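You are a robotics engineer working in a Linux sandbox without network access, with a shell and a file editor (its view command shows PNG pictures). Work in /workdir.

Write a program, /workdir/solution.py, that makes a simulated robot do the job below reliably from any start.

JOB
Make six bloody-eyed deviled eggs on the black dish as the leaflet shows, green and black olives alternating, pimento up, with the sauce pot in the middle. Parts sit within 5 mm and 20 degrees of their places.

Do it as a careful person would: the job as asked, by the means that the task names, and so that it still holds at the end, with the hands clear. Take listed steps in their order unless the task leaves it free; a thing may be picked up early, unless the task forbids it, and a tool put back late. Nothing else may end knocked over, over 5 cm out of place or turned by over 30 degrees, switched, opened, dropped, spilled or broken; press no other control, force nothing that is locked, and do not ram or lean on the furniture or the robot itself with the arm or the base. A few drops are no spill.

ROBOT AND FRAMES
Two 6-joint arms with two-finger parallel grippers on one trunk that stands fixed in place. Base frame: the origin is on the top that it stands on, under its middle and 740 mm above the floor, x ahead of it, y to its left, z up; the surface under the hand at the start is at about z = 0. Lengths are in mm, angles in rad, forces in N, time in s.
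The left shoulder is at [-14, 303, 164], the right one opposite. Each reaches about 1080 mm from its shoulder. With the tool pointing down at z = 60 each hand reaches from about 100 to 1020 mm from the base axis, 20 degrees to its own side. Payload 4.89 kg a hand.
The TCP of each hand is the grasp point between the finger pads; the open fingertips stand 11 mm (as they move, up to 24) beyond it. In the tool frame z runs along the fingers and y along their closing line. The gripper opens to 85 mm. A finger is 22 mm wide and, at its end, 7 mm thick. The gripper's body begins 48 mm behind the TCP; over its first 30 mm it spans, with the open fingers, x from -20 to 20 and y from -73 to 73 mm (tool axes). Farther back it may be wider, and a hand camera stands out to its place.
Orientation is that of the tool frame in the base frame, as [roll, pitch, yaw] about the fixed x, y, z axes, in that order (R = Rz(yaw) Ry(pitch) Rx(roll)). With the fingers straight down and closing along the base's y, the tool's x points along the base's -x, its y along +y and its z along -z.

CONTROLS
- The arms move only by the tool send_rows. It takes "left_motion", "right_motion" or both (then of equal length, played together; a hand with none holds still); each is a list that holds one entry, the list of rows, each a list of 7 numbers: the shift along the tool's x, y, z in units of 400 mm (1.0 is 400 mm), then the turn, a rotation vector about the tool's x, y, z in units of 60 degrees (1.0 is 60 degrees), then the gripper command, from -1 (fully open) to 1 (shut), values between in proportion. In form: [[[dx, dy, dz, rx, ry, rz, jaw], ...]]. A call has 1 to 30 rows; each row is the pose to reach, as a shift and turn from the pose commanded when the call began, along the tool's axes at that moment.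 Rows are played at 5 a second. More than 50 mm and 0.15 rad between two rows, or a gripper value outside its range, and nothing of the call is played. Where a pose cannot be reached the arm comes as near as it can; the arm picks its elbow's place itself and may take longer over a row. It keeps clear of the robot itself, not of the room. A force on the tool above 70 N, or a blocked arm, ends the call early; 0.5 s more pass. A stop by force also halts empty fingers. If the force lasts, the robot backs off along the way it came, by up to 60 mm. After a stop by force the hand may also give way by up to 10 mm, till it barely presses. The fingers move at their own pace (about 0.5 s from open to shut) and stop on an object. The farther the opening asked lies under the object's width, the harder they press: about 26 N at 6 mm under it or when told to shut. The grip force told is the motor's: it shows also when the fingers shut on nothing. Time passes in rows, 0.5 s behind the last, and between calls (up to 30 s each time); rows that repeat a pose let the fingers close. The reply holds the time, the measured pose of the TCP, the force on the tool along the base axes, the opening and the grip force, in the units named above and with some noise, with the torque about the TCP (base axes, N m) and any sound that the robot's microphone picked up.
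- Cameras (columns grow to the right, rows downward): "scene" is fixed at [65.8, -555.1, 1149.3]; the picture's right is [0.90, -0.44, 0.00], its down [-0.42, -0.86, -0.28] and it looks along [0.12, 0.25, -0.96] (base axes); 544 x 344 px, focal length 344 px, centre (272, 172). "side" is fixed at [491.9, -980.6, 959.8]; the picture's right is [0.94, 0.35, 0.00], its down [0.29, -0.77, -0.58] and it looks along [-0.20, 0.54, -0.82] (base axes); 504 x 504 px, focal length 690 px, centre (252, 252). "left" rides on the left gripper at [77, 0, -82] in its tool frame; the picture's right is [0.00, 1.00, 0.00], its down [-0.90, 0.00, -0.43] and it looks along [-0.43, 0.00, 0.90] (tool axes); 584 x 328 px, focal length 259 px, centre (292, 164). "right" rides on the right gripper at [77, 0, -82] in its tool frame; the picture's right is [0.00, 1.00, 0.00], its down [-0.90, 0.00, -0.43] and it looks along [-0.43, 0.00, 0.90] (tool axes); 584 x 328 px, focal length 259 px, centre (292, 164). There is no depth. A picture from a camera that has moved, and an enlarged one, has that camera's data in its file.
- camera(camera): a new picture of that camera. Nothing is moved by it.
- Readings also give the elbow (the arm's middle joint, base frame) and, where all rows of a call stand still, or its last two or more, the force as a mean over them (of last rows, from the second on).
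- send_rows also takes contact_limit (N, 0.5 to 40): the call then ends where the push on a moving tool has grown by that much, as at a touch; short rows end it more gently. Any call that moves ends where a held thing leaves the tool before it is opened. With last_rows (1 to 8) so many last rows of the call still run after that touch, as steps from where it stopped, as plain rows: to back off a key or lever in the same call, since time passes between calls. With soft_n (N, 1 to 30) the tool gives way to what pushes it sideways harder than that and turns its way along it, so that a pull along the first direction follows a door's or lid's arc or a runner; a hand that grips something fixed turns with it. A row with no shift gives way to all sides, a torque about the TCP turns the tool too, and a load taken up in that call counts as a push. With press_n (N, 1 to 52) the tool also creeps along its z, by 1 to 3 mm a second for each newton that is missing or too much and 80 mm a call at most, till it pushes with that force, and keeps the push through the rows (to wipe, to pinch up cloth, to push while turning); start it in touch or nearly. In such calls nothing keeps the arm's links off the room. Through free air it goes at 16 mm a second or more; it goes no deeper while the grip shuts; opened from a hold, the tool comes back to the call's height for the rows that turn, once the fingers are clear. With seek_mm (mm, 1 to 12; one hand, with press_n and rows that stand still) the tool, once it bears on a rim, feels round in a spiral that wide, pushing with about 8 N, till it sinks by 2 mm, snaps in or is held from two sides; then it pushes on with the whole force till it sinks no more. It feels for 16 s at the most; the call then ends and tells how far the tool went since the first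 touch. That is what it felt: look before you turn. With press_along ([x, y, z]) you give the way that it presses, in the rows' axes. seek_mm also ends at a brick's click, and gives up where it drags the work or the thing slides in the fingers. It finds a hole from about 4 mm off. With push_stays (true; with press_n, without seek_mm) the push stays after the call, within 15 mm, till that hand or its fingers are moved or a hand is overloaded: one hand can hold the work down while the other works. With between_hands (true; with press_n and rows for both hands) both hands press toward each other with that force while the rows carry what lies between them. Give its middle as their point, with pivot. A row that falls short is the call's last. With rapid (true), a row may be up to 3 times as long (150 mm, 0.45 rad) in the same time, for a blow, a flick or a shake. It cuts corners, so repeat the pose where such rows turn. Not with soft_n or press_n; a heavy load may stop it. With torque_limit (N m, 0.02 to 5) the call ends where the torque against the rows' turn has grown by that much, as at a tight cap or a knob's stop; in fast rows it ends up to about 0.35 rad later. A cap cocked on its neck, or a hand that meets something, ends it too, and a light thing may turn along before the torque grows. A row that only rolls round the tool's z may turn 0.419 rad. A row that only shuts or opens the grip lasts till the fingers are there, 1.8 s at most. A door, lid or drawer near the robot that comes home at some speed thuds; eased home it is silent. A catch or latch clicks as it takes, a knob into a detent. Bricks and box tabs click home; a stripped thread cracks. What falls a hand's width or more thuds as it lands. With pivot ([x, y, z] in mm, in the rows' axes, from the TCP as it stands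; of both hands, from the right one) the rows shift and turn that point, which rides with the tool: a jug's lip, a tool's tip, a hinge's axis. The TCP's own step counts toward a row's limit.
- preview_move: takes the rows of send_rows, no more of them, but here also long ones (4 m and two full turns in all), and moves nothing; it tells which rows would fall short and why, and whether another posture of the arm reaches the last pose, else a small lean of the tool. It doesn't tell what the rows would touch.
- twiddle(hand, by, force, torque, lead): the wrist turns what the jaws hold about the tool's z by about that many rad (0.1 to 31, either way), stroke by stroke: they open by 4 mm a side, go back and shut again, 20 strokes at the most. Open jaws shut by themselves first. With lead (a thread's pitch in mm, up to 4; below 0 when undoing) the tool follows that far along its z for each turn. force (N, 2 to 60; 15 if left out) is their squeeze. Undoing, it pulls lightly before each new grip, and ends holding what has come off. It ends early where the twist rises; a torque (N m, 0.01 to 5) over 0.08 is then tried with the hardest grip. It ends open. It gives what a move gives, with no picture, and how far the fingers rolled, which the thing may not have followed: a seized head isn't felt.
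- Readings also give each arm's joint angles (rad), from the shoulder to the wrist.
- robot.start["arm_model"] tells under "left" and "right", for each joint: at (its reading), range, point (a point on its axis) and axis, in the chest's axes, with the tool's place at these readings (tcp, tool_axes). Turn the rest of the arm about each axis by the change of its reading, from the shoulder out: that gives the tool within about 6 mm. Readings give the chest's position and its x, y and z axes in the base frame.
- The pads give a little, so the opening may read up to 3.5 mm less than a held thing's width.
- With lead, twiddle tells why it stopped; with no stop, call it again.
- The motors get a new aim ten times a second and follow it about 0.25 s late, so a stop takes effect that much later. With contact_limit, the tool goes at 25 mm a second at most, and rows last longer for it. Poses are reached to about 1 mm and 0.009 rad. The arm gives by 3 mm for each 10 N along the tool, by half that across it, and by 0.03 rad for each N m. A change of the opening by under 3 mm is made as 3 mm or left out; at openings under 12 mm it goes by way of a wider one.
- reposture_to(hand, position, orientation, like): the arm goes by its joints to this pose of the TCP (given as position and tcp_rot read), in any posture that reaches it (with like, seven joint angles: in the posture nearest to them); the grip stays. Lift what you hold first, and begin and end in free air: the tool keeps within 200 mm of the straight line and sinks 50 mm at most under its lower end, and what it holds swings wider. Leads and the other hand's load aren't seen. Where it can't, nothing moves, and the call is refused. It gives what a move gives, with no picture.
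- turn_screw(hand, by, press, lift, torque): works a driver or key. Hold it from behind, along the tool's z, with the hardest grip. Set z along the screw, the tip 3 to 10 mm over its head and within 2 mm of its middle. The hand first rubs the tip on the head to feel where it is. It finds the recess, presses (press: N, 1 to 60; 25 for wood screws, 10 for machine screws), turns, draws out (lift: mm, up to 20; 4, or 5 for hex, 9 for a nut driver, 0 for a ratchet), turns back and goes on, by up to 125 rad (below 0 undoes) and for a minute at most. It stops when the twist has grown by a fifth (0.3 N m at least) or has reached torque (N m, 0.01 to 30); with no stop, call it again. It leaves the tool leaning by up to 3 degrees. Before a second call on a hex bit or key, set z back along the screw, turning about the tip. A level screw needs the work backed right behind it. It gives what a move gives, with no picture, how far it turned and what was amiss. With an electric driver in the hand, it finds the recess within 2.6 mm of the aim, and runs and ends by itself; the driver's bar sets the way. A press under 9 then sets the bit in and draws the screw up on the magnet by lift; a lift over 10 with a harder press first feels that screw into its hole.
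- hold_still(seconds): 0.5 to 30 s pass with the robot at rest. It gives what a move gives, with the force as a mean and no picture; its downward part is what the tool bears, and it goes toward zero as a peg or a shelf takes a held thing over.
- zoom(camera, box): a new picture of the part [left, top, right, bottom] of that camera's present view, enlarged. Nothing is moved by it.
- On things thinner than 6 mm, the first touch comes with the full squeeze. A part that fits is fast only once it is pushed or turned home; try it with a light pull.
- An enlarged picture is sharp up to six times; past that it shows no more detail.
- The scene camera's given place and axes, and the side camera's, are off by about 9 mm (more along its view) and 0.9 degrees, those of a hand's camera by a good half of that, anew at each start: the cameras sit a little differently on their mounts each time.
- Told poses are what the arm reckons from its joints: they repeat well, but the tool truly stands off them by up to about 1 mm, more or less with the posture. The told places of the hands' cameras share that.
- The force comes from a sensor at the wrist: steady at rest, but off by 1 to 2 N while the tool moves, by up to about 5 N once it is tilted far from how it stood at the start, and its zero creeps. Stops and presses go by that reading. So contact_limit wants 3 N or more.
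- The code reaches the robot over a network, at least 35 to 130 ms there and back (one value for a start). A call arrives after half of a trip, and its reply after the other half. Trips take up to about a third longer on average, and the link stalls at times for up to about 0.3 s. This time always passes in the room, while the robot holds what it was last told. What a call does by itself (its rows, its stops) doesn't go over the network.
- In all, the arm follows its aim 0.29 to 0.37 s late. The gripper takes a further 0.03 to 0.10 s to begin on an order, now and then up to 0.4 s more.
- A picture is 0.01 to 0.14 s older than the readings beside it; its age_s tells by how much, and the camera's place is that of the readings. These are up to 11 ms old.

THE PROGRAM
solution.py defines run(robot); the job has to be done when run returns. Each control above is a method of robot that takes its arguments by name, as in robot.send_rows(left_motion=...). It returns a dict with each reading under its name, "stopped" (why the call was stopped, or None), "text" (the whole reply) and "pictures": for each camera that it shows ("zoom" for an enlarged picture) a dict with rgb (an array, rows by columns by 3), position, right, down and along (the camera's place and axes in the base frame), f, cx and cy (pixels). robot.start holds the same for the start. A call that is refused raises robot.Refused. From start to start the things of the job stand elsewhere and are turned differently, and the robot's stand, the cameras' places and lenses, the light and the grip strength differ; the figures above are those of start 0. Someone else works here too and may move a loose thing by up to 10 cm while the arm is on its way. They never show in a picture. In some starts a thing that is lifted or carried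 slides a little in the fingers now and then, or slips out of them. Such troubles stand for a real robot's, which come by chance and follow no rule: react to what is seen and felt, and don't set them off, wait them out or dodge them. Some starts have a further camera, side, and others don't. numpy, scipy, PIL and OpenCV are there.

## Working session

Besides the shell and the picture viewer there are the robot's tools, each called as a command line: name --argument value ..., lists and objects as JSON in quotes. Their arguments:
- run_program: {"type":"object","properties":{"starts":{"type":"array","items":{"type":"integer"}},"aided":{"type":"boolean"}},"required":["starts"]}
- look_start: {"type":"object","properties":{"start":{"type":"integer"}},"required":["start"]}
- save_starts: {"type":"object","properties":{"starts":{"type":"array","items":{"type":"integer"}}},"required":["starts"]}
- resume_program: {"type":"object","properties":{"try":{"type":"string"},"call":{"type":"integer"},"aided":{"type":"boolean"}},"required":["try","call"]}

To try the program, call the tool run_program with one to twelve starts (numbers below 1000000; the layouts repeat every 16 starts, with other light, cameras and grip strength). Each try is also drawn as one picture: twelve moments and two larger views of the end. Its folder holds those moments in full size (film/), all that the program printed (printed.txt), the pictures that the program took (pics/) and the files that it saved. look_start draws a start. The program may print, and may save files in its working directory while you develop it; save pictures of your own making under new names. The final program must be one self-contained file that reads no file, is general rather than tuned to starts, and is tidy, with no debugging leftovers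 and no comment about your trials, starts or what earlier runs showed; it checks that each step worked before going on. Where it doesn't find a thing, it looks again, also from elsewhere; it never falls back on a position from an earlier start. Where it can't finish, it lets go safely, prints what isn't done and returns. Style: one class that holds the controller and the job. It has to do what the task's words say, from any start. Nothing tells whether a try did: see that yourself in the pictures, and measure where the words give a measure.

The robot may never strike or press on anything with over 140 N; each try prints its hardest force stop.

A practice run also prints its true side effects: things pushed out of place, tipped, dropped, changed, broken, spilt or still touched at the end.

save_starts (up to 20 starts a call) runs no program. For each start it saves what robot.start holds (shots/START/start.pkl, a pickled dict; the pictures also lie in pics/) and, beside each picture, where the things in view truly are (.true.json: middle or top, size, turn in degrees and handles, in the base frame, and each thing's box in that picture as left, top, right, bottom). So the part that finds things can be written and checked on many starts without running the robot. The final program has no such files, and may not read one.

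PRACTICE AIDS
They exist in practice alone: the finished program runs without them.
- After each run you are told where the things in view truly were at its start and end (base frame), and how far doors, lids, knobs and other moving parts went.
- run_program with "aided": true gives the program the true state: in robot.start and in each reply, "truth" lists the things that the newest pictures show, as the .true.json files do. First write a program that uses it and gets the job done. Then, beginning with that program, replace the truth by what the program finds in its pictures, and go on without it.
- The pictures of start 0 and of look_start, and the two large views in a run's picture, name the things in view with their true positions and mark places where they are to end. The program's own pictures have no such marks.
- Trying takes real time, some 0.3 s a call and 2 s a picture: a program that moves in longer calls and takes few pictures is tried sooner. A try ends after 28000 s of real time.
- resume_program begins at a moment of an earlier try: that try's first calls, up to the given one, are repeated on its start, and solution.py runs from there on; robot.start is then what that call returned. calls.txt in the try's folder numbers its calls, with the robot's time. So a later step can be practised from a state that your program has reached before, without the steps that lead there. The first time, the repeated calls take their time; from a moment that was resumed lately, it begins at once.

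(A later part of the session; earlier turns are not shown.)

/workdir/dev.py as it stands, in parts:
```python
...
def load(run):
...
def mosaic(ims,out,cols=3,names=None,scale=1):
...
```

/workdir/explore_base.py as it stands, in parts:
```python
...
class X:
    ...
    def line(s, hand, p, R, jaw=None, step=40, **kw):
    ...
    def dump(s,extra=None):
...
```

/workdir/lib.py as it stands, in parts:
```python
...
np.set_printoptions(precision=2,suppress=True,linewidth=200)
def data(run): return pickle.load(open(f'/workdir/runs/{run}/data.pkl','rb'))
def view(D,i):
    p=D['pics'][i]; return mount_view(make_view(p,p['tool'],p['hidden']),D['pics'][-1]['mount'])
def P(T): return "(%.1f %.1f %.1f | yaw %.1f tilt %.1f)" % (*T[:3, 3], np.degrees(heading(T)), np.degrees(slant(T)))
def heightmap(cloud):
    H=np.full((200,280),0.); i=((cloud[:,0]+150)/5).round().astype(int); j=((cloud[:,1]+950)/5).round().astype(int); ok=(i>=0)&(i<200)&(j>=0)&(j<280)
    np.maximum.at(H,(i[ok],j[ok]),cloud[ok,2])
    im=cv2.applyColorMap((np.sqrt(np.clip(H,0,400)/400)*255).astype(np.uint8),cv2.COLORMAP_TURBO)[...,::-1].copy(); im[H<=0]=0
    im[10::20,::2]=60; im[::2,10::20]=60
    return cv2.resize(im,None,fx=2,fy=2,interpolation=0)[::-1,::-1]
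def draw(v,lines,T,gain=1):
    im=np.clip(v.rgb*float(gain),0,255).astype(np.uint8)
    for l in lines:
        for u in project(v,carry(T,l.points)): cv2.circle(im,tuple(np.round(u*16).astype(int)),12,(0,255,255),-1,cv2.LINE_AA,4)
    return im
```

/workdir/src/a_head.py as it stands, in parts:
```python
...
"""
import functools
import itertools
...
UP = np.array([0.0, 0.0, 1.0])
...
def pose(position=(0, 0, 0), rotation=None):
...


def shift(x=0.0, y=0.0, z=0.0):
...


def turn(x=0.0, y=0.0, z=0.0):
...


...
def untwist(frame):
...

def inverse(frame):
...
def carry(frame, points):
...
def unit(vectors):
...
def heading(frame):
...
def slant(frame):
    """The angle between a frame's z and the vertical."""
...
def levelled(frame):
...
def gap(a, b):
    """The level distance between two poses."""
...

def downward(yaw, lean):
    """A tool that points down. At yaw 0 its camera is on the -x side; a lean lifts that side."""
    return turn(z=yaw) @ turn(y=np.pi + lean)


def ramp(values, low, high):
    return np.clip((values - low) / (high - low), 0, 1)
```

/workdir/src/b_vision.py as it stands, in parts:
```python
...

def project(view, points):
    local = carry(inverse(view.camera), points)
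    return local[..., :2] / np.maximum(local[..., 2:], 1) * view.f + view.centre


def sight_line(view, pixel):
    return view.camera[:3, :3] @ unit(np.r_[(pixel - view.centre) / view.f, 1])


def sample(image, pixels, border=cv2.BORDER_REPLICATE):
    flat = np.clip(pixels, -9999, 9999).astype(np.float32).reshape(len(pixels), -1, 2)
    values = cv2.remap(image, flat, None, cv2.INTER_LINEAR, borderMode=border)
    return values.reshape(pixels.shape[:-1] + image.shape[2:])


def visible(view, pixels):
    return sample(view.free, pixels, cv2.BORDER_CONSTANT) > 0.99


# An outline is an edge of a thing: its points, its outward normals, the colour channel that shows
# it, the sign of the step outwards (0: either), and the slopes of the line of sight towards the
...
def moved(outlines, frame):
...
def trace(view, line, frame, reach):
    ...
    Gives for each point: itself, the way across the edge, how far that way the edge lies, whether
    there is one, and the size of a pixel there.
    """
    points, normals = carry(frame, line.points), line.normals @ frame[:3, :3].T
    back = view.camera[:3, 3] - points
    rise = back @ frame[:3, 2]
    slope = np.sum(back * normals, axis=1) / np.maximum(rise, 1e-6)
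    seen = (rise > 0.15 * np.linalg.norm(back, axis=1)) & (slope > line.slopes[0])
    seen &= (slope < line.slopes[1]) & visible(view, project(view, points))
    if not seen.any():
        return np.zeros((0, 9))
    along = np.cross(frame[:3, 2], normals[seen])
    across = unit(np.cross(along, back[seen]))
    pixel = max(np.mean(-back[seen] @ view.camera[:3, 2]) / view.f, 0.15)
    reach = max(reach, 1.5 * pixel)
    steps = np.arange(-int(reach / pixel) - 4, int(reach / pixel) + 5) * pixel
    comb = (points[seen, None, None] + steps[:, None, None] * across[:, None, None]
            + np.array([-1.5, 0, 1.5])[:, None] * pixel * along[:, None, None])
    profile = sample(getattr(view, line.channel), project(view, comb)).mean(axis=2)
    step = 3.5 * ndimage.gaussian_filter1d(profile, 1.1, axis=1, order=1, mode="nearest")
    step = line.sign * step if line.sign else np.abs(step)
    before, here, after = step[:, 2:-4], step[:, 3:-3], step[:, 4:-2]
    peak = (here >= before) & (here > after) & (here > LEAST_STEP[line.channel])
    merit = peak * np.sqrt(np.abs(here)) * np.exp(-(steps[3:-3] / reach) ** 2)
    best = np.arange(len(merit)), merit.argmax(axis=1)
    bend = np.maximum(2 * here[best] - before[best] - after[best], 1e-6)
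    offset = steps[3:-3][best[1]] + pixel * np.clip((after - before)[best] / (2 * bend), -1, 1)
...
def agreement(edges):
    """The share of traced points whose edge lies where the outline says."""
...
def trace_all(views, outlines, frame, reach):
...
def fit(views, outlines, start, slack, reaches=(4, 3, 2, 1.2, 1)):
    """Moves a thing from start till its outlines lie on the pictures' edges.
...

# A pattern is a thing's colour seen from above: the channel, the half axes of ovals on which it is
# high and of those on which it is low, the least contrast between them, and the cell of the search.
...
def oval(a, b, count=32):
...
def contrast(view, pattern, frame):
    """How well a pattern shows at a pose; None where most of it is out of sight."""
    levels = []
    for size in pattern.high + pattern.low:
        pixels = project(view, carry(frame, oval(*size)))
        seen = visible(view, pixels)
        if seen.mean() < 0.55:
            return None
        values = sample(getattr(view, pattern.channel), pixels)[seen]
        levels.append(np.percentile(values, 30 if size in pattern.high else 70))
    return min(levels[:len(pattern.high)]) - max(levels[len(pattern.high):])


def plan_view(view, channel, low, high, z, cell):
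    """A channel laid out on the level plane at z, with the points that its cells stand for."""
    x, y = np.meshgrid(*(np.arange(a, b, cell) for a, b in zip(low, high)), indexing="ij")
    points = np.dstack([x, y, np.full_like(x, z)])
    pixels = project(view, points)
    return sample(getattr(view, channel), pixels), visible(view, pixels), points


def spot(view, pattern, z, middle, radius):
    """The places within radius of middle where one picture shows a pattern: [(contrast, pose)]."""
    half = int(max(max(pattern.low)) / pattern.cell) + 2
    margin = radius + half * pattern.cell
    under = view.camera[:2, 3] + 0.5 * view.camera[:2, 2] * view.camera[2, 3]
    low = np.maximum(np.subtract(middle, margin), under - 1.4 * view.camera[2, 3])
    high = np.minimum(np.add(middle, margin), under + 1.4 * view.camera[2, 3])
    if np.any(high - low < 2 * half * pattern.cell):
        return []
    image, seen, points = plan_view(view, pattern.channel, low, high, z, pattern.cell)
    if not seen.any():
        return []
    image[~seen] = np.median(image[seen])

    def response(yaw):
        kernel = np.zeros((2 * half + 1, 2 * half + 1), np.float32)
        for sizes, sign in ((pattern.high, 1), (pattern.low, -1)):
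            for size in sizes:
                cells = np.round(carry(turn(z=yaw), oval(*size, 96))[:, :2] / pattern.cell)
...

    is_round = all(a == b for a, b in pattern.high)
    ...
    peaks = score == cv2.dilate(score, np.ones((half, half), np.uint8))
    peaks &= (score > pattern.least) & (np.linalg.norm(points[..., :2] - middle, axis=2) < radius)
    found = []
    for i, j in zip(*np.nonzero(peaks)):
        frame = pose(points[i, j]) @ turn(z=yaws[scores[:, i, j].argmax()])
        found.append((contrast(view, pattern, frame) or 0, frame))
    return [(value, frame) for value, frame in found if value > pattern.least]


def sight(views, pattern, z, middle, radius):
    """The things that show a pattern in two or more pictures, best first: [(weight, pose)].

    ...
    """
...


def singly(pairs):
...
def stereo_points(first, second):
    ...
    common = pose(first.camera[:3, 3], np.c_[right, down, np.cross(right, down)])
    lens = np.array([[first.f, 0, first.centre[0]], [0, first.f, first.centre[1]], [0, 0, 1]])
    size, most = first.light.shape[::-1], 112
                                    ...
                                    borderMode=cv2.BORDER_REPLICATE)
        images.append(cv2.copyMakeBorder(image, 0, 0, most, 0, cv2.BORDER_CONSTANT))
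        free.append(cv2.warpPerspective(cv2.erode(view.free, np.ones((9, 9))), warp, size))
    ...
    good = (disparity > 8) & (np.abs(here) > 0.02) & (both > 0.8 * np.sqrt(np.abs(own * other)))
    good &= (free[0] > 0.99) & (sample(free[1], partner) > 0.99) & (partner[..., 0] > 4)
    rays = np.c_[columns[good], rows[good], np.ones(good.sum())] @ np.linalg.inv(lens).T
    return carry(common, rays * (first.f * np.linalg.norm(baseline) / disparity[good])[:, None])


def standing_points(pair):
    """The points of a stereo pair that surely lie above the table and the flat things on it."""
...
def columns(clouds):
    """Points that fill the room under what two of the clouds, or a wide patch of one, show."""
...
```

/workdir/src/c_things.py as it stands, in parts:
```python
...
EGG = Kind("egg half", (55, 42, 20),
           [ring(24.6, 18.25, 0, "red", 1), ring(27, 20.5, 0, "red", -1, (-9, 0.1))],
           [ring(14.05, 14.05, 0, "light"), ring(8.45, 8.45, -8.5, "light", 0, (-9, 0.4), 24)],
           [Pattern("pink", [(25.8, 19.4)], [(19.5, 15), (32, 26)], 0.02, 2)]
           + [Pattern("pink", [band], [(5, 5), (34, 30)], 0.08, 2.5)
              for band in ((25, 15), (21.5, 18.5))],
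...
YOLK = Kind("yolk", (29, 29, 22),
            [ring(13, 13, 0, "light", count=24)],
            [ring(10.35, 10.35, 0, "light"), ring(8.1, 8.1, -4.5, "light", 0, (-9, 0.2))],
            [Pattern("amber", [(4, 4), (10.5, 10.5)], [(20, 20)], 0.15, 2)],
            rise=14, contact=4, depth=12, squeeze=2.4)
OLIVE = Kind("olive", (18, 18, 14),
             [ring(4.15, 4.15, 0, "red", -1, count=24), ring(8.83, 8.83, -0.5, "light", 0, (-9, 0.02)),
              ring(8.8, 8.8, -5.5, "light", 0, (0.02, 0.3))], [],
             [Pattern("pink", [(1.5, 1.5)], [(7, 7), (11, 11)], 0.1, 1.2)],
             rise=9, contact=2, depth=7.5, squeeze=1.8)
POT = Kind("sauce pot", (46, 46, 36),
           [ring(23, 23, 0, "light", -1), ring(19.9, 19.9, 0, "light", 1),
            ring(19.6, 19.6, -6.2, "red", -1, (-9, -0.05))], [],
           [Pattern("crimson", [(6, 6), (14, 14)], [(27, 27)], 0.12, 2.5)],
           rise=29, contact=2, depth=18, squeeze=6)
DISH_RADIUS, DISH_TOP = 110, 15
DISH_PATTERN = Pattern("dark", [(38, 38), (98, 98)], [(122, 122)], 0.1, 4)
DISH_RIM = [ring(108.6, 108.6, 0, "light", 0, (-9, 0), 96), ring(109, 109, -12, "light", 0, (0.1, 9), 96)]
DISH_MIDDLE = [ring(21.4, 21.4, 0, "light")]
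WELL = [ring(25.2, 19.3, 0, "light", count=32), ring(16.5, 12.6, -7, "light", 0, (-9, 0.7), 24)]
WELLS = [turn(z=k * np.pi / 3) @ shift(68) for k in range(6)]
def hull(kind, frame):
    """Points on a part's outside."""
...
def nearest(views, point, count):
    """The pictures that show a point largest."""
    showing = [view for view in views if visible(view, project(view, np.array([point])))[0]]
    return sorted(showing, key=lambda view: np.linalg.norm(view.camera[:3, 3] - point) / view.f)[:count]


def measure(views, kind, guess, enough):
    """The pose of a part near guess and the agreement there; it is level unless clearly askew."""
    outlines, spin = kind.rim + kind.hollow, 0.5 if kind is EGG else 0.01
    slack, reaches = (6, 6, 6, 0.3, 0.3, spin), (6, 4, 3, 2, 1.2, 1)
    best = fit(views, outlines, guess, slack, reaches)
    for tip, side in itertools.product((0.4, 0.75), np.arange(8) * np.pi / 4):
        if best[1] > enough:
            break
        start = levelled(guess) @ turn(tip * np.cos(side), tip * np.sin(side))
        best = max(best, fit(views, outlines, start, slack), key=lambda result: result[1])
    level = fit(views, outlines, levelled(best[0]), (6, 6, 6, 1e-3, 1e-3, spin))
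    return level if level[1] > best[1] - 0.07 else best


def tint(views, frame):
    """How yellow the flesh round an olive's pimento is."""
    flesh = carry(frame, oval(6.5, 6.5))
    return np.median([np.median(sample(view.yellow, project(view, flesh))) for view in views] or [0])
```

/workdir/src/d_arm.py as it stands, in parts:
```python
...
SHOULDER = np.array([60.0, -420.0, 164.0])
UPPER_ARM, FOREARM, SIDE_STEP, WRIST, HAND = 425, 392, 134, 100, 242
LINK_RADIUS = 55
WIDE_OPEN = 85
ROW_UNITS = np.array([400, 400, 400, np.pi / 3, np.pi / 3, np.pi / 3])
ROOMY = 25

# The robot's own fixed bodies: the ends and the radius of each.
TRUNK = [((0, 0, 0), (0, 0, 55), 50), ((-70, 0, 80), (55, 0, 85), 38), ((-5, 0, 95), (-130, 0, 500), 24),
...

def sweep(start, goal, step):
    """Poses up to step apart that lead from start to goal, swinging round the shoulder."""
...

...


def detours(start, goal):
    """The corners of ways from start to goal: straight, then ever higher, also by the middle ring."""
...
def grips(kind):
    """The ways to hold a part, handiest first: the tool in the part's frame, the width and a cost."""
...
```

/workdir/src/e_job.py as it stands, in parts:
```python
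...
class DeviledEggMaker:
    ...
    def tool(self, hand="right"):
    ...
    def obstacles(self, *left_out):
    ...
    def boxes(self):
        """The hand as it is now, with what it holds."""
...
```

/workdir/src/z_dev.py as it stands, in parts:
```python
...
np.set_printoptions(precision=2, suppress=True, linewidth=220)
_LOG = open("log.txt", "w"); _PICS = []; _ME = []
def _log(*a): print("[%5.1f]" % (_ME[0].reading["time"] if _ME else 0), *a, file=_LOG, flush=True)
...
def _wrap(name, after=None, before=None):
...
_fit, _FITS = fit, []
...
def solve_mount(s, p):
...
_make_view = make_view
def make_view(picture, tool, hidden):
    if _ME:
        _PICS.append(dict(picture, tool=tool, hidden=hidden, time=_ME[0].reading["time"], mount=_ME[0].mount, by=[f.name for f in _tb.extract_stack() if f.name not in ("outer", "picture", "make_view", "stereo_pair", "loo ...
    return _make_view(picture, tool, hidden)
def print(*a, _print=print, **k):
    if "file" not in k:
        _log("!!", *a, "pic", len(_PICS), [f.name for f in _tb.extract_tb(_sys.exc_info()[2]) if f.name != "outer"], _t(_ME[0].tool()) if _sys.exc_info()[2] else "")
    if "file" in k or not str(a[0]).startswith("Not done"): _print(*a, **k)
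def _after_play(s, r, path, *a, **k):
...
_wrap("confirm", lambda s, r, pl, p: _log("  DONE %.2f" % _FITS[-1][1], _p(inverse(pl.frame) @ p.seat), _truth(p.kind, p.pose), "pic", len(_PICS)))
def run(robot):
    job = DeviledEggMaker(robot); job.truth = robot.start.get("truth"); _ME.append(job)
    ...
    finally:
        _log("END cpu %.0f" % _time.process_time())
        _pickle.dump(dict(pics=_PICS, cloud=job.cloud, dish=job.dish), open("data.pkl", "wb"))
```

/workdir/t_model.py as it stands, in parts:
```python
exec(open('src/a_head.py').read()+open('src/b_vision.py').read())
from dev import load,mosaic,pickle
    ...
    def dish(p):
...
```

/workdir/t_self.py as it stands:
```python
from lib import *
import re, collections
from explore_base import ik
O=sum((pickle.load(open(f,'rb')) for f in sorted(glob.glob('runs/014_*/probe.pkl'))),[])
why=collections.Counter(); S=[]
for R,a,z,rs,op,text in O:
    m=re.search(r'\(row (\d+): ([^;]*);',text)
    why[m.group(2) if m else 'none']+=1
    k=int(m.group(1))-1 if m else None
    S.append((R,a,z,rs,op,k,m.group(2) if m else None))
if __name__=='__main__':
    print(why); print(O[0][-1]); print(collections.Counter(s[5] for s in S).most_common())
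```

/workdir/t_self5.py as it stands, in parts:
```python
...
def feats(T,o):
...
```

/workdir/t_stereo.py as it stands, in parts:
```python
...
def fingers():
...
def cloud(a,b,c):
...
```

```bash
cd /workdir && python3 - <<'E'
def sub(p,a,b):
    s=open(p).read(); assert s.count(a)>=1,(p,a); open(p,'w').write(s.replace(a,b))
d='src/d_arm.py'
s=open(d).read()
i=s.index("# The robot's own fixed bodies"); j=s.index("def sweep(")
s=s[:i]+'''# The robot's own fixed bodies, as rows of balls: the middle and the radius of each.
MAST = np.linspace((-5, 0, 95, 24), (-255, 0, 905, 24), 40)
TRUNK = np.vstack([MAST, np.linspace((0, 0, 0, 50), (0, 0, 30, 50), 3),
                   np.linspace((-70, 0, 80, 38), (55, 0, 85, 38), 8),
                   np.linspace((60, -420, 0, 76), (60, -420, 164, 68), 9)])


def wrap(angle):
    return (angle + np.pi) % (2 * np.pi) - np.pi


def radius(frame):
    return np.linalg.norm(frame[:2, 3] - SHOULDER[:2])


def bearing(point):
    return np.arctan2(point[1] - SHOULDER[1], point[0] - SHOULDER[0])


def fingertip(opening):
    """How far the fingers reach beyond the TCP."""
    return 24 - 57.15 * (1 - np.sqrt(1 - ((opening / 2 - 5.2) / 57.15) ** 2))


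def hand_boxes(opening):
    """The half of the hand on the tool's +y side, as low and high corners of boxes.

    The pad comes first, the camera last.
    """
    pad, tip = opening / 2, fingertip(opening)
    return np.array([((-11, pad, tip - 38), (11, pad + 7.5, tip)),
                     ((-14, pad + 2, tip - 42), (14, pad + 16, tip - 17)),
                     ((-21, pad - 5, tip - 64), (21, pad + 32, tip - 36)),
                     ((-24, 0, -100), (24, 77, -48)),
                     ((-44, 0, -160), (44, 48, -72)),
                     ((44, 0, -128), (112, 28, -66))])


def corners(boxes):
    """The corners of such boxes and of their mirror images."""
    half = np.where(np.indices((2, 2, 2)).reshape(3, 8).T, boxes[:, 1:], boxes[:, :1])
    return np.vstack([half, half * (1, -1, 1)])


def distances(tool, boxes, points):
    """How far each point is from each such box or its mirror image."""
    local = carry(inverse(tool), points)[:, None]
    local[..., 1] = np.abs(local[..., 1])
    return np.linalg.norm(np.maximum(np.maximum(boxes[:, 0] - local, local - boxes[:, 1]), 0), axis=2)


def posture(tool):
    """How the arm stands, elbow up, with the TCP at a pose; None where it cannot.

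    Gives the turn of its base, the roll of its hand, how much nearer to itself the robot would let
    it come, and the ends of its outer links.
    """
    wrist = tool[:3, 3] - HAND * tool[:3, 2]
    reach = np.linalg.norm((wrist - SHOULDER)[:2])
    if reach < SIDE_STEP + 40:
        return None
    swing = bearing(wrist) - np.arcsin(SIDE_STEP / reach)
    out, side = turn(z=swing)[:3, :2].T
    axis = unit(np.cross(tool[:3, 2], side))
    knuckle = wrist - WRIST * axis
    ahead, high = (knuckle - SHOULDER) @ out, knuckle[2] - SHOULDER[2]
    cosine = (ahead ** 2 + high ** 2 - UPPER_ARM ** 2 - FOREARM ** 2) / (2 * UPPER_ARM * FOREARM)
    roll = np.arctan2(tool[:3, 0] @ np.cross(axis, tool[:3, 2]), -tool[:3, 0] @ axis)
    if not -0.92 < cosine < 0.95 or max(abs(roll), abs(swing)) > 2.95 or abs(tool[:3, 2] @ side) > 0.9:
        return None
    bend = np.arccos(cosine)
    lift = np.arctan2(ahead, high) - np.arctan2(FOREARM * np.sin(bend), UPPER_ARM + FOREARM * cosine)
    elbow = SHOULDER + UPPER_ARM * (np.sin(lift) * out + np.cos(lift) * UP)
    upper_arm = np.vstack([SHOULDER + SIDE_STEP / 2 * side, elbow,
                           np.linspace(SHOULDER, elbow, 18) + SIDE_STEP * side])
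    body = np.vstack([TRUNK, np.c_[upper_arm, np.full(len(upper_arm), LINK_RADIUS)]])
    from_hand = distances(tool, hand_boxes(WIDE_OPEN), body[:, :3]) - body[:, 3:] - SELF_MARGINS
    from_mast = np.linalg.norm(upper_arm[:, None] - MAST[:, :3], axis=2) - MAST[:, 3] - LINK_RADIUS
    spare = min(from_hand.min(), from_mast.min() - SELF_MARGINS[0])
    links = [(wrist + 70 * tool[:3, 2], wrist - 10 * tool[:3, 2]), (wrist, knuckle),
             (knuckle, knuckle - 145 * side), (knuckle - SIDE_STEP * side, elbow)]
    return SimpleNamespace(swing=swing, roll=roll, spare=spare, links=links) if spare > 0 else None


def clearance(tool, boxes, obstacles, wall, working=False):
    """The least distance, up to ROOMY, from hand and arm to the obstacles, the table and the wall.

    A working hand may come close to whatever lies under its fingertips.
    """
    arm = posture(tool)
    if arm is None:
        return -ROOMY
    hand = carry(tool, corners(boxes)).reshape(-1, 3)
    low, high = hand.min(axis=0), hand.max(axis=0)
    room = min(ROOMY, wall - high[0], (ROOMY if working else 1) * low[2])
    near = obstacles.data[obstacles.query_ball_point((low + high) / 2, np.linalg.norm(high - low) / 2 + ROOMY)]
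    floor = low - (ROOMY, ROOMY, 0.5 if working else ROOMY)
    near = near[np.all((near > floor) & (near < high + ROOMY), axis=1)]
    room = distances(tool, boxes, near).min(initial=room)
    spine = np.vstack([np.linspace(first, last, 8) for first, last in arm.links])
    apart = obstacles.query(spine, distance_upper_bound=LINK_RADIUS + ROOMY)[0].min()
    return min(room, min(apart, wall - spine[:, 0].max(), spine[:, 2].min()) - LINK_RADIUS)


'''+s[j:]
s=s.replace("ROOMY = 25\n","ROOMY = 25\nSELF_MARGINS = np.array([35, 35, 35, 35, 35, 14])\n")
open(d,'w').write(s)
E
cat > t_self6.py <<'E'
from t_self import *
L=[]
for R,a,z,rs,op,k,why in S:
    P_=lambda q: shift(60+q*np.cos(a),-420+q*np.sin(a),z)@R
    if why and k>=4:
        ok=[q for q in range(rs[k]-30,rs[0],2) if posture(P_(q))]
        if ok: L.append((ok[0]-rs[k],z)); 
        if ok and ok[0]-rs[k]<-2: 
            from t_self5 import feats
            print(ok[0]-rs[k],why[:12],feats(P_(rs[k]+5),85))
L=np.array(L); print(len(L),np.percentile(L[:,0],[0,1,2,5,25,50,75,95,100]))
t=time.time(); T=shift(400,-400,50)@downward(0,0)
for _ in range(1000): posture(T)
print(time.time()-t)
for p,y,l in (((167,-295.5,178.8),104,11),((91.6,-556.6,81),-35,40),((90,-553.3,83.3),-47,34)):
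    T=pose(p)@downward(np.radians(y),np.radians(l)); a=posture(T); print(a and (a.spare,a.roll))
E
python3 t_self6.py
```

```text
1198 [ 4.  6.  8. 10. 14. 22. 26. 44. 86.]
0.2257230281829834
None
None
None
```

```bash
cd /workdir && cat > t1.py <<'E'
from lib import *
D=data('013_start5')
def tile(v,T,lines,mm=30,size=260,gain=1):
    u=project(v,T[:3,3]); r=int(mm*v.f/np.linalg.norm(v.camera[:3,3]-T[:3,3])); k=size/(2*r)
    M=np.array([[k,0,size/2-k*u[0]],[0,k,size/2-k*u[1]]])
    im=cv2.warpAffine(np.clip(v.rgb*float(gain),0,255).astype(np.uint8),M,(size,size),flags=cv2.INTER_CUBIC)
    for l in lines:
        for q in project(v,carry(T,l.points)): cv2.circle(im,tuple(np.round(M@np.r_[q,1]).astype(int)),1,(0,255,255),-1)
    return im
if __name__=='__main__':
  ims=[]
  for ids,c in (((94,95,96,97),(187.5,-452.5,26)),((102,103,104,105),(270,-160,41)),((114,115,116,117),(185.5,-328.2,26))):
    vs=[view(D,i) for i in ids]
    T,a=measure(vs,YOLK,shift(*c),0.75); print(P(T),a)
    T0,a0=fit(vs,YOLK.rim+YOLK.hollow,shift(*c),(6,6,6,1e-3,1e-3,1e-3)); print('level',P(T0),a0)
    ims+=[tile(v,T0,YOLK.rim+YOLK.hollow) for v in vs]
  cv2.imwrite('view/a.png',np.vstack([np.hstack(ims[i:i+4]) for i in (0,4,8)])[...,::-1])
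E
python3 t1.py; grep "loose yolk" runs/013_start5/log.txt
```

```text
(187.4 -452.3 25.5 | yaw -0.0 tilt 0.0) 0.906392694063927
level (187.4 -452.3 25.5 | yaw -0.0 tilt 0.0) 0.906392694063927
(269.7 -160.3 42.2 | yaw -8.7 tilt 30.9) 0.8374384236453202
level (269.4 -160.5 42.7 | yaw -0.0 tilt 0.0) 0.5711111111111111
(185.5 -328.2 25.9 | yaw -0.0 tilt 0.0) 0.9357601713062098
level (185.5 -328.2 25.9 | yaw 0.0 tilt 0.0) 0.9357601713062098
[107.2]    loose yolk  (243.6 -327.3 25.5 | yaw -0 tilt 0.0) 0.00   TRUE err [ 0.6  0.7 -0.5] yaw -89.0 tilt 0 yolk 
[107.2]    loose yolk  (244.4 -389.3 25.4 | yaw -0 tilt 0.0) 0.00   TRUE err [ 0.4  0.7 -0.6] yaw -89.0 tilt 0 yolk 
[107.2]    loose yolk  (185.4 -328.2 25.4 | yaw -0 tilt 0.0) 0.00   TRUE err [ 0.4  0.8 -0.6] yaw -89.0 tilt 0 yolk 
[107.2]    loose yolk  (245.4 -451.4 25.3 | yaw -0 tilt 0.0) 0.00   TRUE ?
[107.2]    loose yolk  (186.3 -390.3 25.2 | yaw -0 tilt 0.0) 0.00   TRUE err [ 0.3  0.7 -0.8] yaw -89.0 tilt 0 yolk 
[107.2]    loose yolk  (189.7 -451.3 27.1 | yaw -0 tilt 0.0) 0.00   TRUE err [2.7 1.7 1.1] yaw -89.0 tilt 0 yolk 
```

View /workdir/view/a.png

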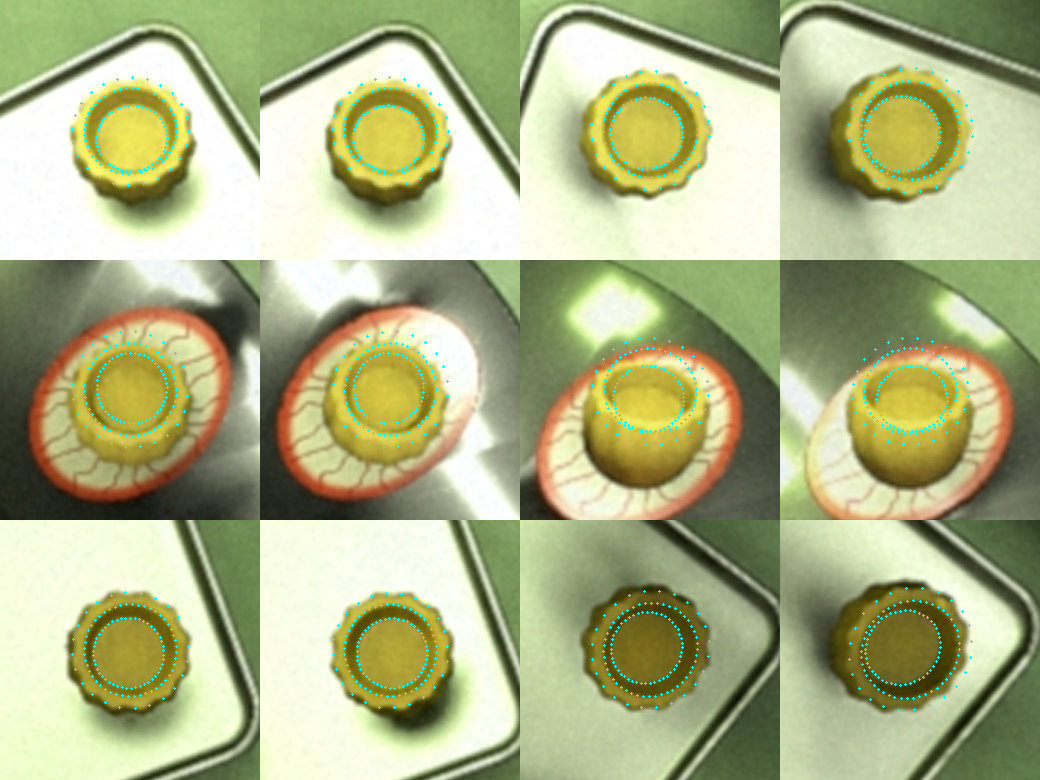

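```bash
cd /workdir && cat > t2.py <<'E'
from lib import *
D=data('013_start1')
h=heightmap(D['cloud']).copy(); 
x,y=606,140; cv2.circle(h,(int(560-(y+950)/5*2),int(400-(x+150)/5*2)),8,(255,255,255),1)
mosaic([D['pics'][i]['rgb'] for i in (85,87)]+[h]+[cv2.imread('runs/013_start1/pics/000_scene.png')[...,::-1]],'view/a.png',2)
c=D['cloud']; d=np.linalg.norm(c[:,:2]-(x,y),axis=1)
for z0 in range(0,300,30):
    m=(c[:,2]>=z0)&(c[:,2]<z0+30)&(d<200)
    if m.any(): k=np.argsort(d[m])[:3]; print(z0,c[m][k].round().tolist())
E
python3 t2.py; grep wall runs/013_start1/log.txt
```

```text
0 [[620.0, 80.0, 18.0], [570.0, 90.0, 9.0], [570.0, 90.0, 26.0]]
30 [[580.0, 110.0, 36.0], [580.0, 110.0, 52.0], [620.0, 90.0, 43.0]]
60 [[580.0, 120.0, 67.0], [580.0, 110.0, 68.0], [580.0, 110.0, 84.0]]
90 [[620.0, 90.0, 109.0], [570.0, 100.0, 99.0], [630.0, 90.0, 120.0]]
120 [[620.0, 90.0, 130.0], [630.0, 90.0, 144.0], [610.0, 80.0, 142.0]]
150 [[620.0, 90.0, 174.0], [620.0, 90.0, 152.0], [630.0, 90.0, 168.0]]
180 [[620.0, 90.0, 196.0], [630.0, 90.0, 192.0], [610.0, 80.0, 187.0]]
210 [[630.0, 90.0, 240.0], [630.0, 90.0, 216.0], [640.0, 90.0, 222.0]]
240 [[640.0, 90.0, 246.0], [650.0, 90.0, 259.0], [640.0, 80.0, 254.0]]
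[113.0] cloud 20278 wall 692.1625792395702 cpu 58
```

View /workdir/view/a.png

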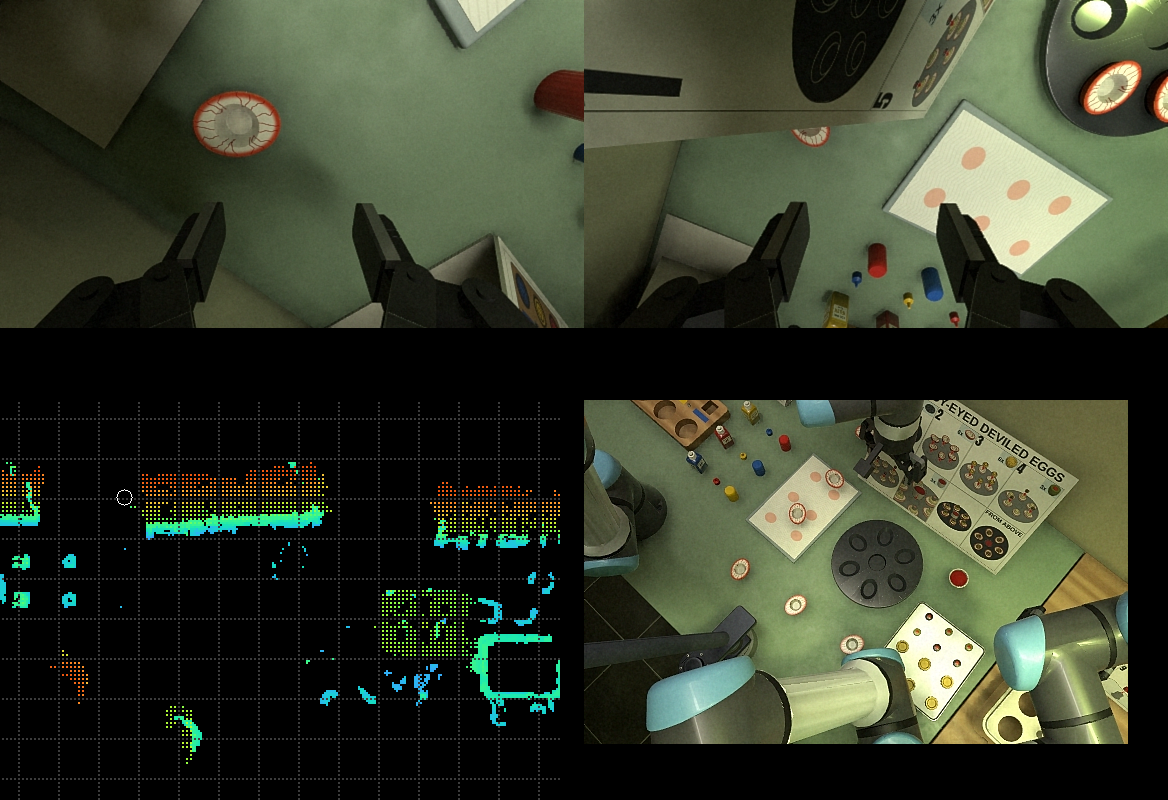

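```bash
cd /workdir && for s in 0 1 2 4 5 6 7 10 15; do echo $s $(grep "loose olive" runs/013_start$s/log.txt | sed -E 's/.*olive (\w)\w+ .*\) (-?[0-9.]+).*/\1\2/' | tr '\n' ' ') $(grep -c "loose" runs/013_start$s/log.txt); done; for k in egg yolk "olive green" "olive black" sauce; do echo $k $(grep -h "examine $k" runs/013_start*/log.txt | sed -E 's/.*\) ([0-9.]+) .*/\1/' | sort -n | head -12| tr '\n' ' '); done; echo DONE $(grep -h DONE runs/013_start*/log.txt | sed -E 's/.*DONE ([0-9.]+).*/\1/' | sort -n | head -12); echo seat $(grep -h " seat" runs/013_start*/log.txt | sed -E "s/.*\['([0-9.]+)', '([0-9.]+)'.*/\2/" | sort -n | head -12);  echo hover $(grep -h "last fit" runs/013_start*/log.txt | sed -E "s/.*last fit //" | sort -n | head -12); cat > t3.py <<'E'
from lib import *
D=data('013_start1')
for i in list(range(0,26,2))+[85,87]:
    a,b=view(D,i),view(D,i+1)
    if (b.camera[:3,3]-a.camera[:3,3])@a.camera[:3,0]<0: a,b=b,a
    p=standing_points((a,b)); m=(np.linalg.norm(p[:,:2]-(580,113),axis=1)<15)&(p[:,2]>30)
    print(i,m.sum(),p[m][:3].round().tolist())
E
python3 t3.py
```

```text
0 g0.96 g0.65 g0.78 b0.21 b0.16 b0.25 19
1 g0.92 g0.90 g0.58 b0.24 b0.23 b0.34 19
2 g1.04 g1.09 g0.67 b0.26 b0.27 b0.37 19
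4 g0.89 g1.04 g0.66 b0.27 b0.23 b0.23 19
5 g1.02 g1.10 g1.08 b0.29 b0.47 b0.34 19
6 g0.91 g0.95 g0.84 b0.32 b0.27 b0.31 19
7 g1.01 g0.88 g0.94 b0.25 b0.21 b0.38 19
10 g1.03 g1.00 g0.91 b0.23 b0.19 b0.33 19
15 g1.05 g0.81 g0.90 b0.26 b0.35 b0.30 19
egg 0.61 0.66 0.67 0.68 0.68 0.68 0.69 0.80 0.85 0.86 0.87 0.87
yolk 0.70 0.72 0.75 0.78 0.79 0.85 0.85 0.85 0.86 0.86 0.87 0.87
olive green 0.88 0.89 0.91 0.91 0.91 0.93 0.94 0.96
olive black 0.71 0.73 0.76 0.79 0.79 0.79
sauce 0.90 1.00
DONE 0.75 0.77 0.79 0.80 0.81 0.82 0.83 0.83 0.83 0.84 0.84 0.85
seat 0.64 0.65 0.69 0.70 0.70 0.70 0.71 0.72 0.72 0.73 0.74 0.74
hover 0.68 0.70 0.75 0.76 0.77 0.78 0.78 0.80 0.80 0.81 0.83 0.84
0 0 []
2 10 [[577.0, 117.0, 61.0], [581.0, 120.0, 62.0], [581.0, 122.0, 62.0]]
4 0 []
6 0 []
8 0 []
10 0 []
12 0 []
14 0 []
16 0 []
18 0 []
20 0 []
22 0 []
24 0 []
85 0 []
87 0 []
```

```bash
cd /workdir && cp -r src src_v1 && python3 - <<'E'
def sub(p,a,b):
    s=open(p).read(); assert s.count(a)>=1,(p,a); open(p,'w').write(s.replace(a,b))
def between(p,a,b,new):
    s=open(p).read(); i=s.index(a); j=s.index(b,i) if b else len(s); open(p,'w').write(s[:i]+new+s[j:])
v='src/b_vision.py'; c='src/c_things.py'; d='src/d_arm.py'
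between(v,'def make_view(','def project(','''LOG_SCALE = 8192

# The channels in which things show, from the logarithms of red / green, of green / blue and of light.
CHANNELS = {
    "red": lambda red, yellow, light: red,
    "yellow": lambda red, yellow, light: yellow,
    "light": lambda red, yellow, light: light,
    "pink": lambda red, yellow, light: np.clip(red, -0.05, 0.6),
    "crimson": lambda red, yellow, light: np.clip(red - 0.6 * yellow, -0.1, 0.5),
    "amber": lambda red, yellow, light: np.clip(
        yellow + np.minimum(red, 0.1) - 2 * np.maximum(red - 0.25, 0), 0.2, 1),
    "dark": lambda red, yellow, light: 2 * np.clip(red, -0.2, 0) - light,
}


def make_view(picture, tool, hidden):
    """A hand camera's picture. hidden: convex bodies in the tool frame that block the sight."""
    told = pose(picture["position"], np.c_[picture["right"], picture["down"], picture["along"]])
    smooth = cv2.GaussianBlur(np.asarray(picture["rgb"], np.float32), (0, 0), 0.6)
    return SimpleNamespace(
        logs=(LOG_SCALE * np.log(smooth + 10)).astype(np.uint16), told=told, camera=told, tool=tool,
        hidden=hidden, free=None, f=picture["f"], size=smooth.shape[1::-1],
        centre=np.array([picture["cx"], picture["cy"]]) - 0.5)


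def mount_view(view, mount):
    """Corrects the camera's place by its mounting error and marks the pixels that see the room."""
    view.camera = view.told @ mount
    view.free = np.full(view.size[::-1], 255, np.uint8)
    for body in view.hidden:
        outline = np.round(project(view, carry(view.tool, body))).astype(np.int32)
        cv2.fillConvexPoly(view.free, cv2.convexHull(outline), 0)
    return view


def lens(view):
    return np.array([[view.f, 0, view.centre[0]], [0, view.f, view.centre[1]], [0, 0, 1]])


''')
between(v,'def sight_line(','def sample(','')
between(v,'def visible(','# An outline is','''def in_channel(logs, channel):
    red, green, blue = np.moveaxis(logs.astype(np.float32) / LOG_SCALE, -1, 0)
    return CHANNELS[channel](red - green, green - blue, (red + green + blue) / 3)


def tone(view, channel, points):
    """A channel's values where the picture shows points."""
    return in_channel(sample(view.logs, project(view, points)), channel)


def visible(view, points):
    return sample(view.free, project(view, points), cv2.BORDER_CONSTANT) == 255


''')
sub(v,'visible(view, project(view, points))\n    if not seen','visible(view, points)\n    if not seen')
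sub(v,'sample(getattr(view, line.channel), project(view, comb)).mean(axis=2)','tone(view, line.channel, comb).mean(axis=2)')
sub(v,'''        pixels = project(view, carry(frame, oval(*size)))
        seen = visible(view, pixels)
''','''        points = carry(frame, oval(*size))
        seen = visible(view, points)
''')
sub(v,'sample(getattr(view, pattern.channel), pixels)[seen]','tone(view, pattern.channel, points[seen])')
between(v,'def plan_view(','def spot(','''def plan_view(view, channel, corner, shape, cell):
    """A channel laid out on a level grid that begins at corner, and which of its cells are seen."""
    grid = np.c_[(0, cell, 0), (cell, 0, 0), corner - view.camera[:3, 3]]
    warp = functools.partial(cv2.warpPerspective, M=lens(view) @ view.camera[:3, :3].T @ grid,
                             dsize=shape[::-1], flags=cv2.INTER_LINEAR | cv2.WARP_INVERSE_MAP)
    return warp(in_channel(view.logs, channel)), warp(view.free) == 255


''')
sub(v,'''    image, seen, points = plan_view(view, pattern.channel, low, high, z, pattern.cell)
''','''    shape = tuple(((high - low) / pattern.cell).astype(int).tolist())
    image, seen = plan_view(view, pattern.channel, np.r_[low, z], shape, pattern.cell)
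''')
between(v,'    peaks &= (score > pattern.least)','def sight(','''    found = []
    for i, j in zip(*np.nonzero(peaks & (score > pattern.least))):
        frame = shift(*(low + pattern.cell * np.array([i, j])), z) @ turn(z=yaws[scores[:, i, j].argmax()])
        if np.linalg.norm(frame[:2, 3] - middle) < radius:
            found.append((contrast(view, pattern, frame) or 0, frame))
    return [(value, frame) for value, frame in found if value > pattern.least]


''')
between(v,'    lens = np.array([[first.f','        images.append(','''    size, most = first.size, 112
    images, free, slopes = [], [], []
    for view in (first, second):
        warp = lens(first) @ common[:3, :3].T @ view.camera[:3, :3] @ np.linalg.inv(lens(view))
        image = cv2.convertScaleAbs(np.exp(view.logs.astype(np.float32) / LOG_SCALE) - 10)
        image = cv2.warpPerspective(image, warp, size, borderMode=cv2.BORDER_REPLICATE)
''')
sub(v,'(free[0] > 0.99) & (sample(free[1], partner) > 0.99)','(free[0] == 255) & (sample(free[1], partner) == 255)')
sub(v,'np.linalg.inv(lens).T','np.linalg.inv(lens(first)).T')
sub(v,'''# A pattern is a thing''','''def best_fit(views, outlines, starts, slack, enough, best=(None, -1)):
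    """The best of the fits from several starts; it ends early at one that agrees well enough."""
    for start in starts:
        if best[1] > enough:
            break
        best = max(best, fit(views, outlines, start, slack, (6, 4, 3, 2, 1.2, 1)), key=lambda found: found[1])
    return best


# A pattern is a thing''')
sub(c,'visible(view, project(view, np.array([point])))[0]','visible(view, [point])[0]')
between(c,'def measure(','def tint(','''def measure(views, kind, guess, enough):
    """The pose of a part near guess and the agreement there; it is level unless clearly askew."""
    outlines, spin = kind.rim + kind.hollow, 0.5 if kind.size[0] > kind.size[1] else 0.01
    flat, free = (6, 6, 6, 1e-3, 1e-3, spin), (6, 6, 6, 0.3, 0.3, spin)
    starts = [pose(step) @ levelled(guess) for step in np.vstack([np.zeros(3), oval(3, 3, 6)])]
    level = best_fit(views, outlines, starts, flat, enough)
    tips = np.vstack([oval(0.4, 0.4, 8), oval(0.75, 0.75, 8)]) if level[1] <= enough else []
    starts = [guess, level[0]] + [levelled(guess) @ turn(*tip) for tip in tips]
    askew = best_fit(views, outlines, starts, free, enough)
    level = best_fit(views, outlines, [levelled(askew[0])], flat, askew[1], level)
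    return level if level[1] > askew[1] - 0.07 else askew


''')
sub(c,'np.median(sample(view.yellow, project(view, flesh)))','np.median(tone(view, "yellow", flesh))')
sub(d,'-0.92 < cosine','-0.925 < cosine')
between(d,'    from_mast = ','def clearance(','''    links = [(wrist + 70 * tool[:3, 2], wrist - 10 * tool[:3, 2]), (wrist, knuckle),
             (knuckle, knuckle - 145 * side), (knuckle - SIDE_STEP * side, elbow)]
    spine = np.vstack([np.linspace(first, last, 8) for first, last in links])
    from_mast = np.linalg.norm(np.vstack([upper_arm, spine])[:, None] - MAST[:, :3], axis=2) - MAST[:, 3]
    spare = min(from_hand.min(), from_mast.min() - LINK_RADIUS - SELF_MARGINS[0])
    return SimpleNamespace(swing=swing, roll=roll, spare=spare, spine=spine) if spare > 0 else None


''')
sub(d,'it come, and the ends of its outer links.','it come, and points along its outer links.')
sub(d,'''    spine = np.vstack([np.linspace(first, last, 8) for first, last in arm.links])
    apart = obstacles.query(spine,''','''    apart = obstacles.query(arm.spine,''')
sub(d,'wall - spine[:, 0].max(), spine[:, 2].min()','wall - arm.spine[:, 0].max(), arm.spine[:, 2].min()')
E
cat > src/e_job.py <<'E'


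# ---------------------------------------------------------------------------- the job

HOVER = 45
MOST_SETBACKS = 20
TABLE_MIDDLE, TABLE_RADIUS = np.array([330.0, -250.0]), 650

# From where the table is surveyed: the TCP, the yaw and the lean.
STATIONS = ([((500, y, 470), 0, 0) for y in (-620, -290, 40)]
            + [((490, y, 340), 0, 0.25) for y in (140, -130, -400, -670)]
            + [(SHOULDER + (360 * np.cos(a), 360 * np.sin(a), 156), a, 0.5)
               for a in np.radians((-75, -35, 5, 45, 83))]
            + [((250, 150, 330), 0.7, 0.25)])

# From where the camera is calibrated: distance, yaw from the bearing, lean and the aim's side.
CALIBRATION = [(260, 0, 0.7, 0), (240, -1.2, 0.5, 0.4), (330, -2.2, -0.1, -0.4), (240, 0, 0.3, 0.6),
               (240, 0, 0.3, -0.6), (200, 0, 0.5, 0), (250, 1.2, 0.5, -0.4), (330, 2.2, -0.1, 0.4)]


def leaflet():
    """The places on the dish, in the order in which they are filled: one list for each step."""
    def places(kind, colour, supports):
        return [SimpleNamespace(kind=kind, colour=colour, below=below, part=None,
                                frame=below.frame @ shift(z=kind.rise)) for below in supports]

    hollows = [SimpleNamespace(frame=frame, part=None) for frame in WELLS + [pose()]]
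    eggs = places(EGG, "", hollows[:6])
    yolks = places(YOLK, "", eggs)
    return [eggs, yolks, places(OLIVE, "green", yolks[::2]), places(OLIVE, "black", yolks[1::2]),
            places(POT, "", hollows[6:])]


class DeviledEggMaker:
    """Surveys the table, then puts the parts on the dish one by one.

    A step that does not go as planned raises RuntimeError; the job then looks again and goes on.
    """

    def __init__(self, robot):
        self.robot = robot
        self.reading = robot.start
        self.opening = WIDE_OPEN
        first = make_view(robot.start["pictures"]["right"], self.tool(), [])
        self.camera = inverse(first.tool) @ first.told
        self.focal, self.frame_size = first.f, np.array(first.size)
        self.mount = pose()
        self.cloud = np.zeros((0, 3))
        self.wall = 650
        self.surveys = 0
        self.dish = None
        self.steps = leaflet()
        self.places = [place for step in self.steps for place in step]
        self.loose = []
        self.held = None
        self.last_seen = None
        self.failed_poses = []

    # ------------------------------------------------------------------------ what is known

    def tool(self, hand="right"):
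        return pose(self.reading[hand + "_position"],
                    Rotation.from_euler("xyz", self.reading[hand + "_tcp_rot"]).as_matrix())

    def parts(self):
        return self.loose + [place.part for place in self.places if place.part]

    def missing(self, kind):
        """How many parts of a kind are not accounted for."""
        known = self.parts() + [self.held] * bool(self.held)
        return sum(place.kind is kind for place in self.places) - sum(part.kind is kind for part in known)

    def strike(self, part):
        """Takes a part off the list of loose ones."""
        self.loose = [other for other in self.loose if other is not part]

    def obstacles(self, *left_out):
        points = [TRUNK[:, :3], self.cloud]
        points += [hull(part.kind, part.pose) for part in self.parts()
                   if not any(part is other for other in left_out)]
        if self.dish is not None:
            points += [carry(self.dish, oval(r, r, r)) for r in range(DISH_RADIUS, 0, -12)]
        return cKDTree(np.vstack(points))

    def boxes(self):
        """The hand as it is now, with what it holds."""
        if not self.held:
            return hand_boxes(self.opening)
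        points = hull(self.held.kind, self.held.hold)
        return np.vstack([hand_boxes(self.opening), [(points.min(axis=0), points.max(axis=0))]])

    def distrust(self, tool):
        """How much a pose is like those at which something has gone wrong."""
        return sum(ramp(gap(tool, other), 50, 0) * ramp(angle_between(tool, other), 0.7, 0)
                   for other in self.failed_poses)

    def is_free(self, tool, obstacles):
        return self.distrust(tool) < 0.2 and clearance(tool, self.boxes(), obstacles, self.wall) > 15

    def sits(self, place, frame):
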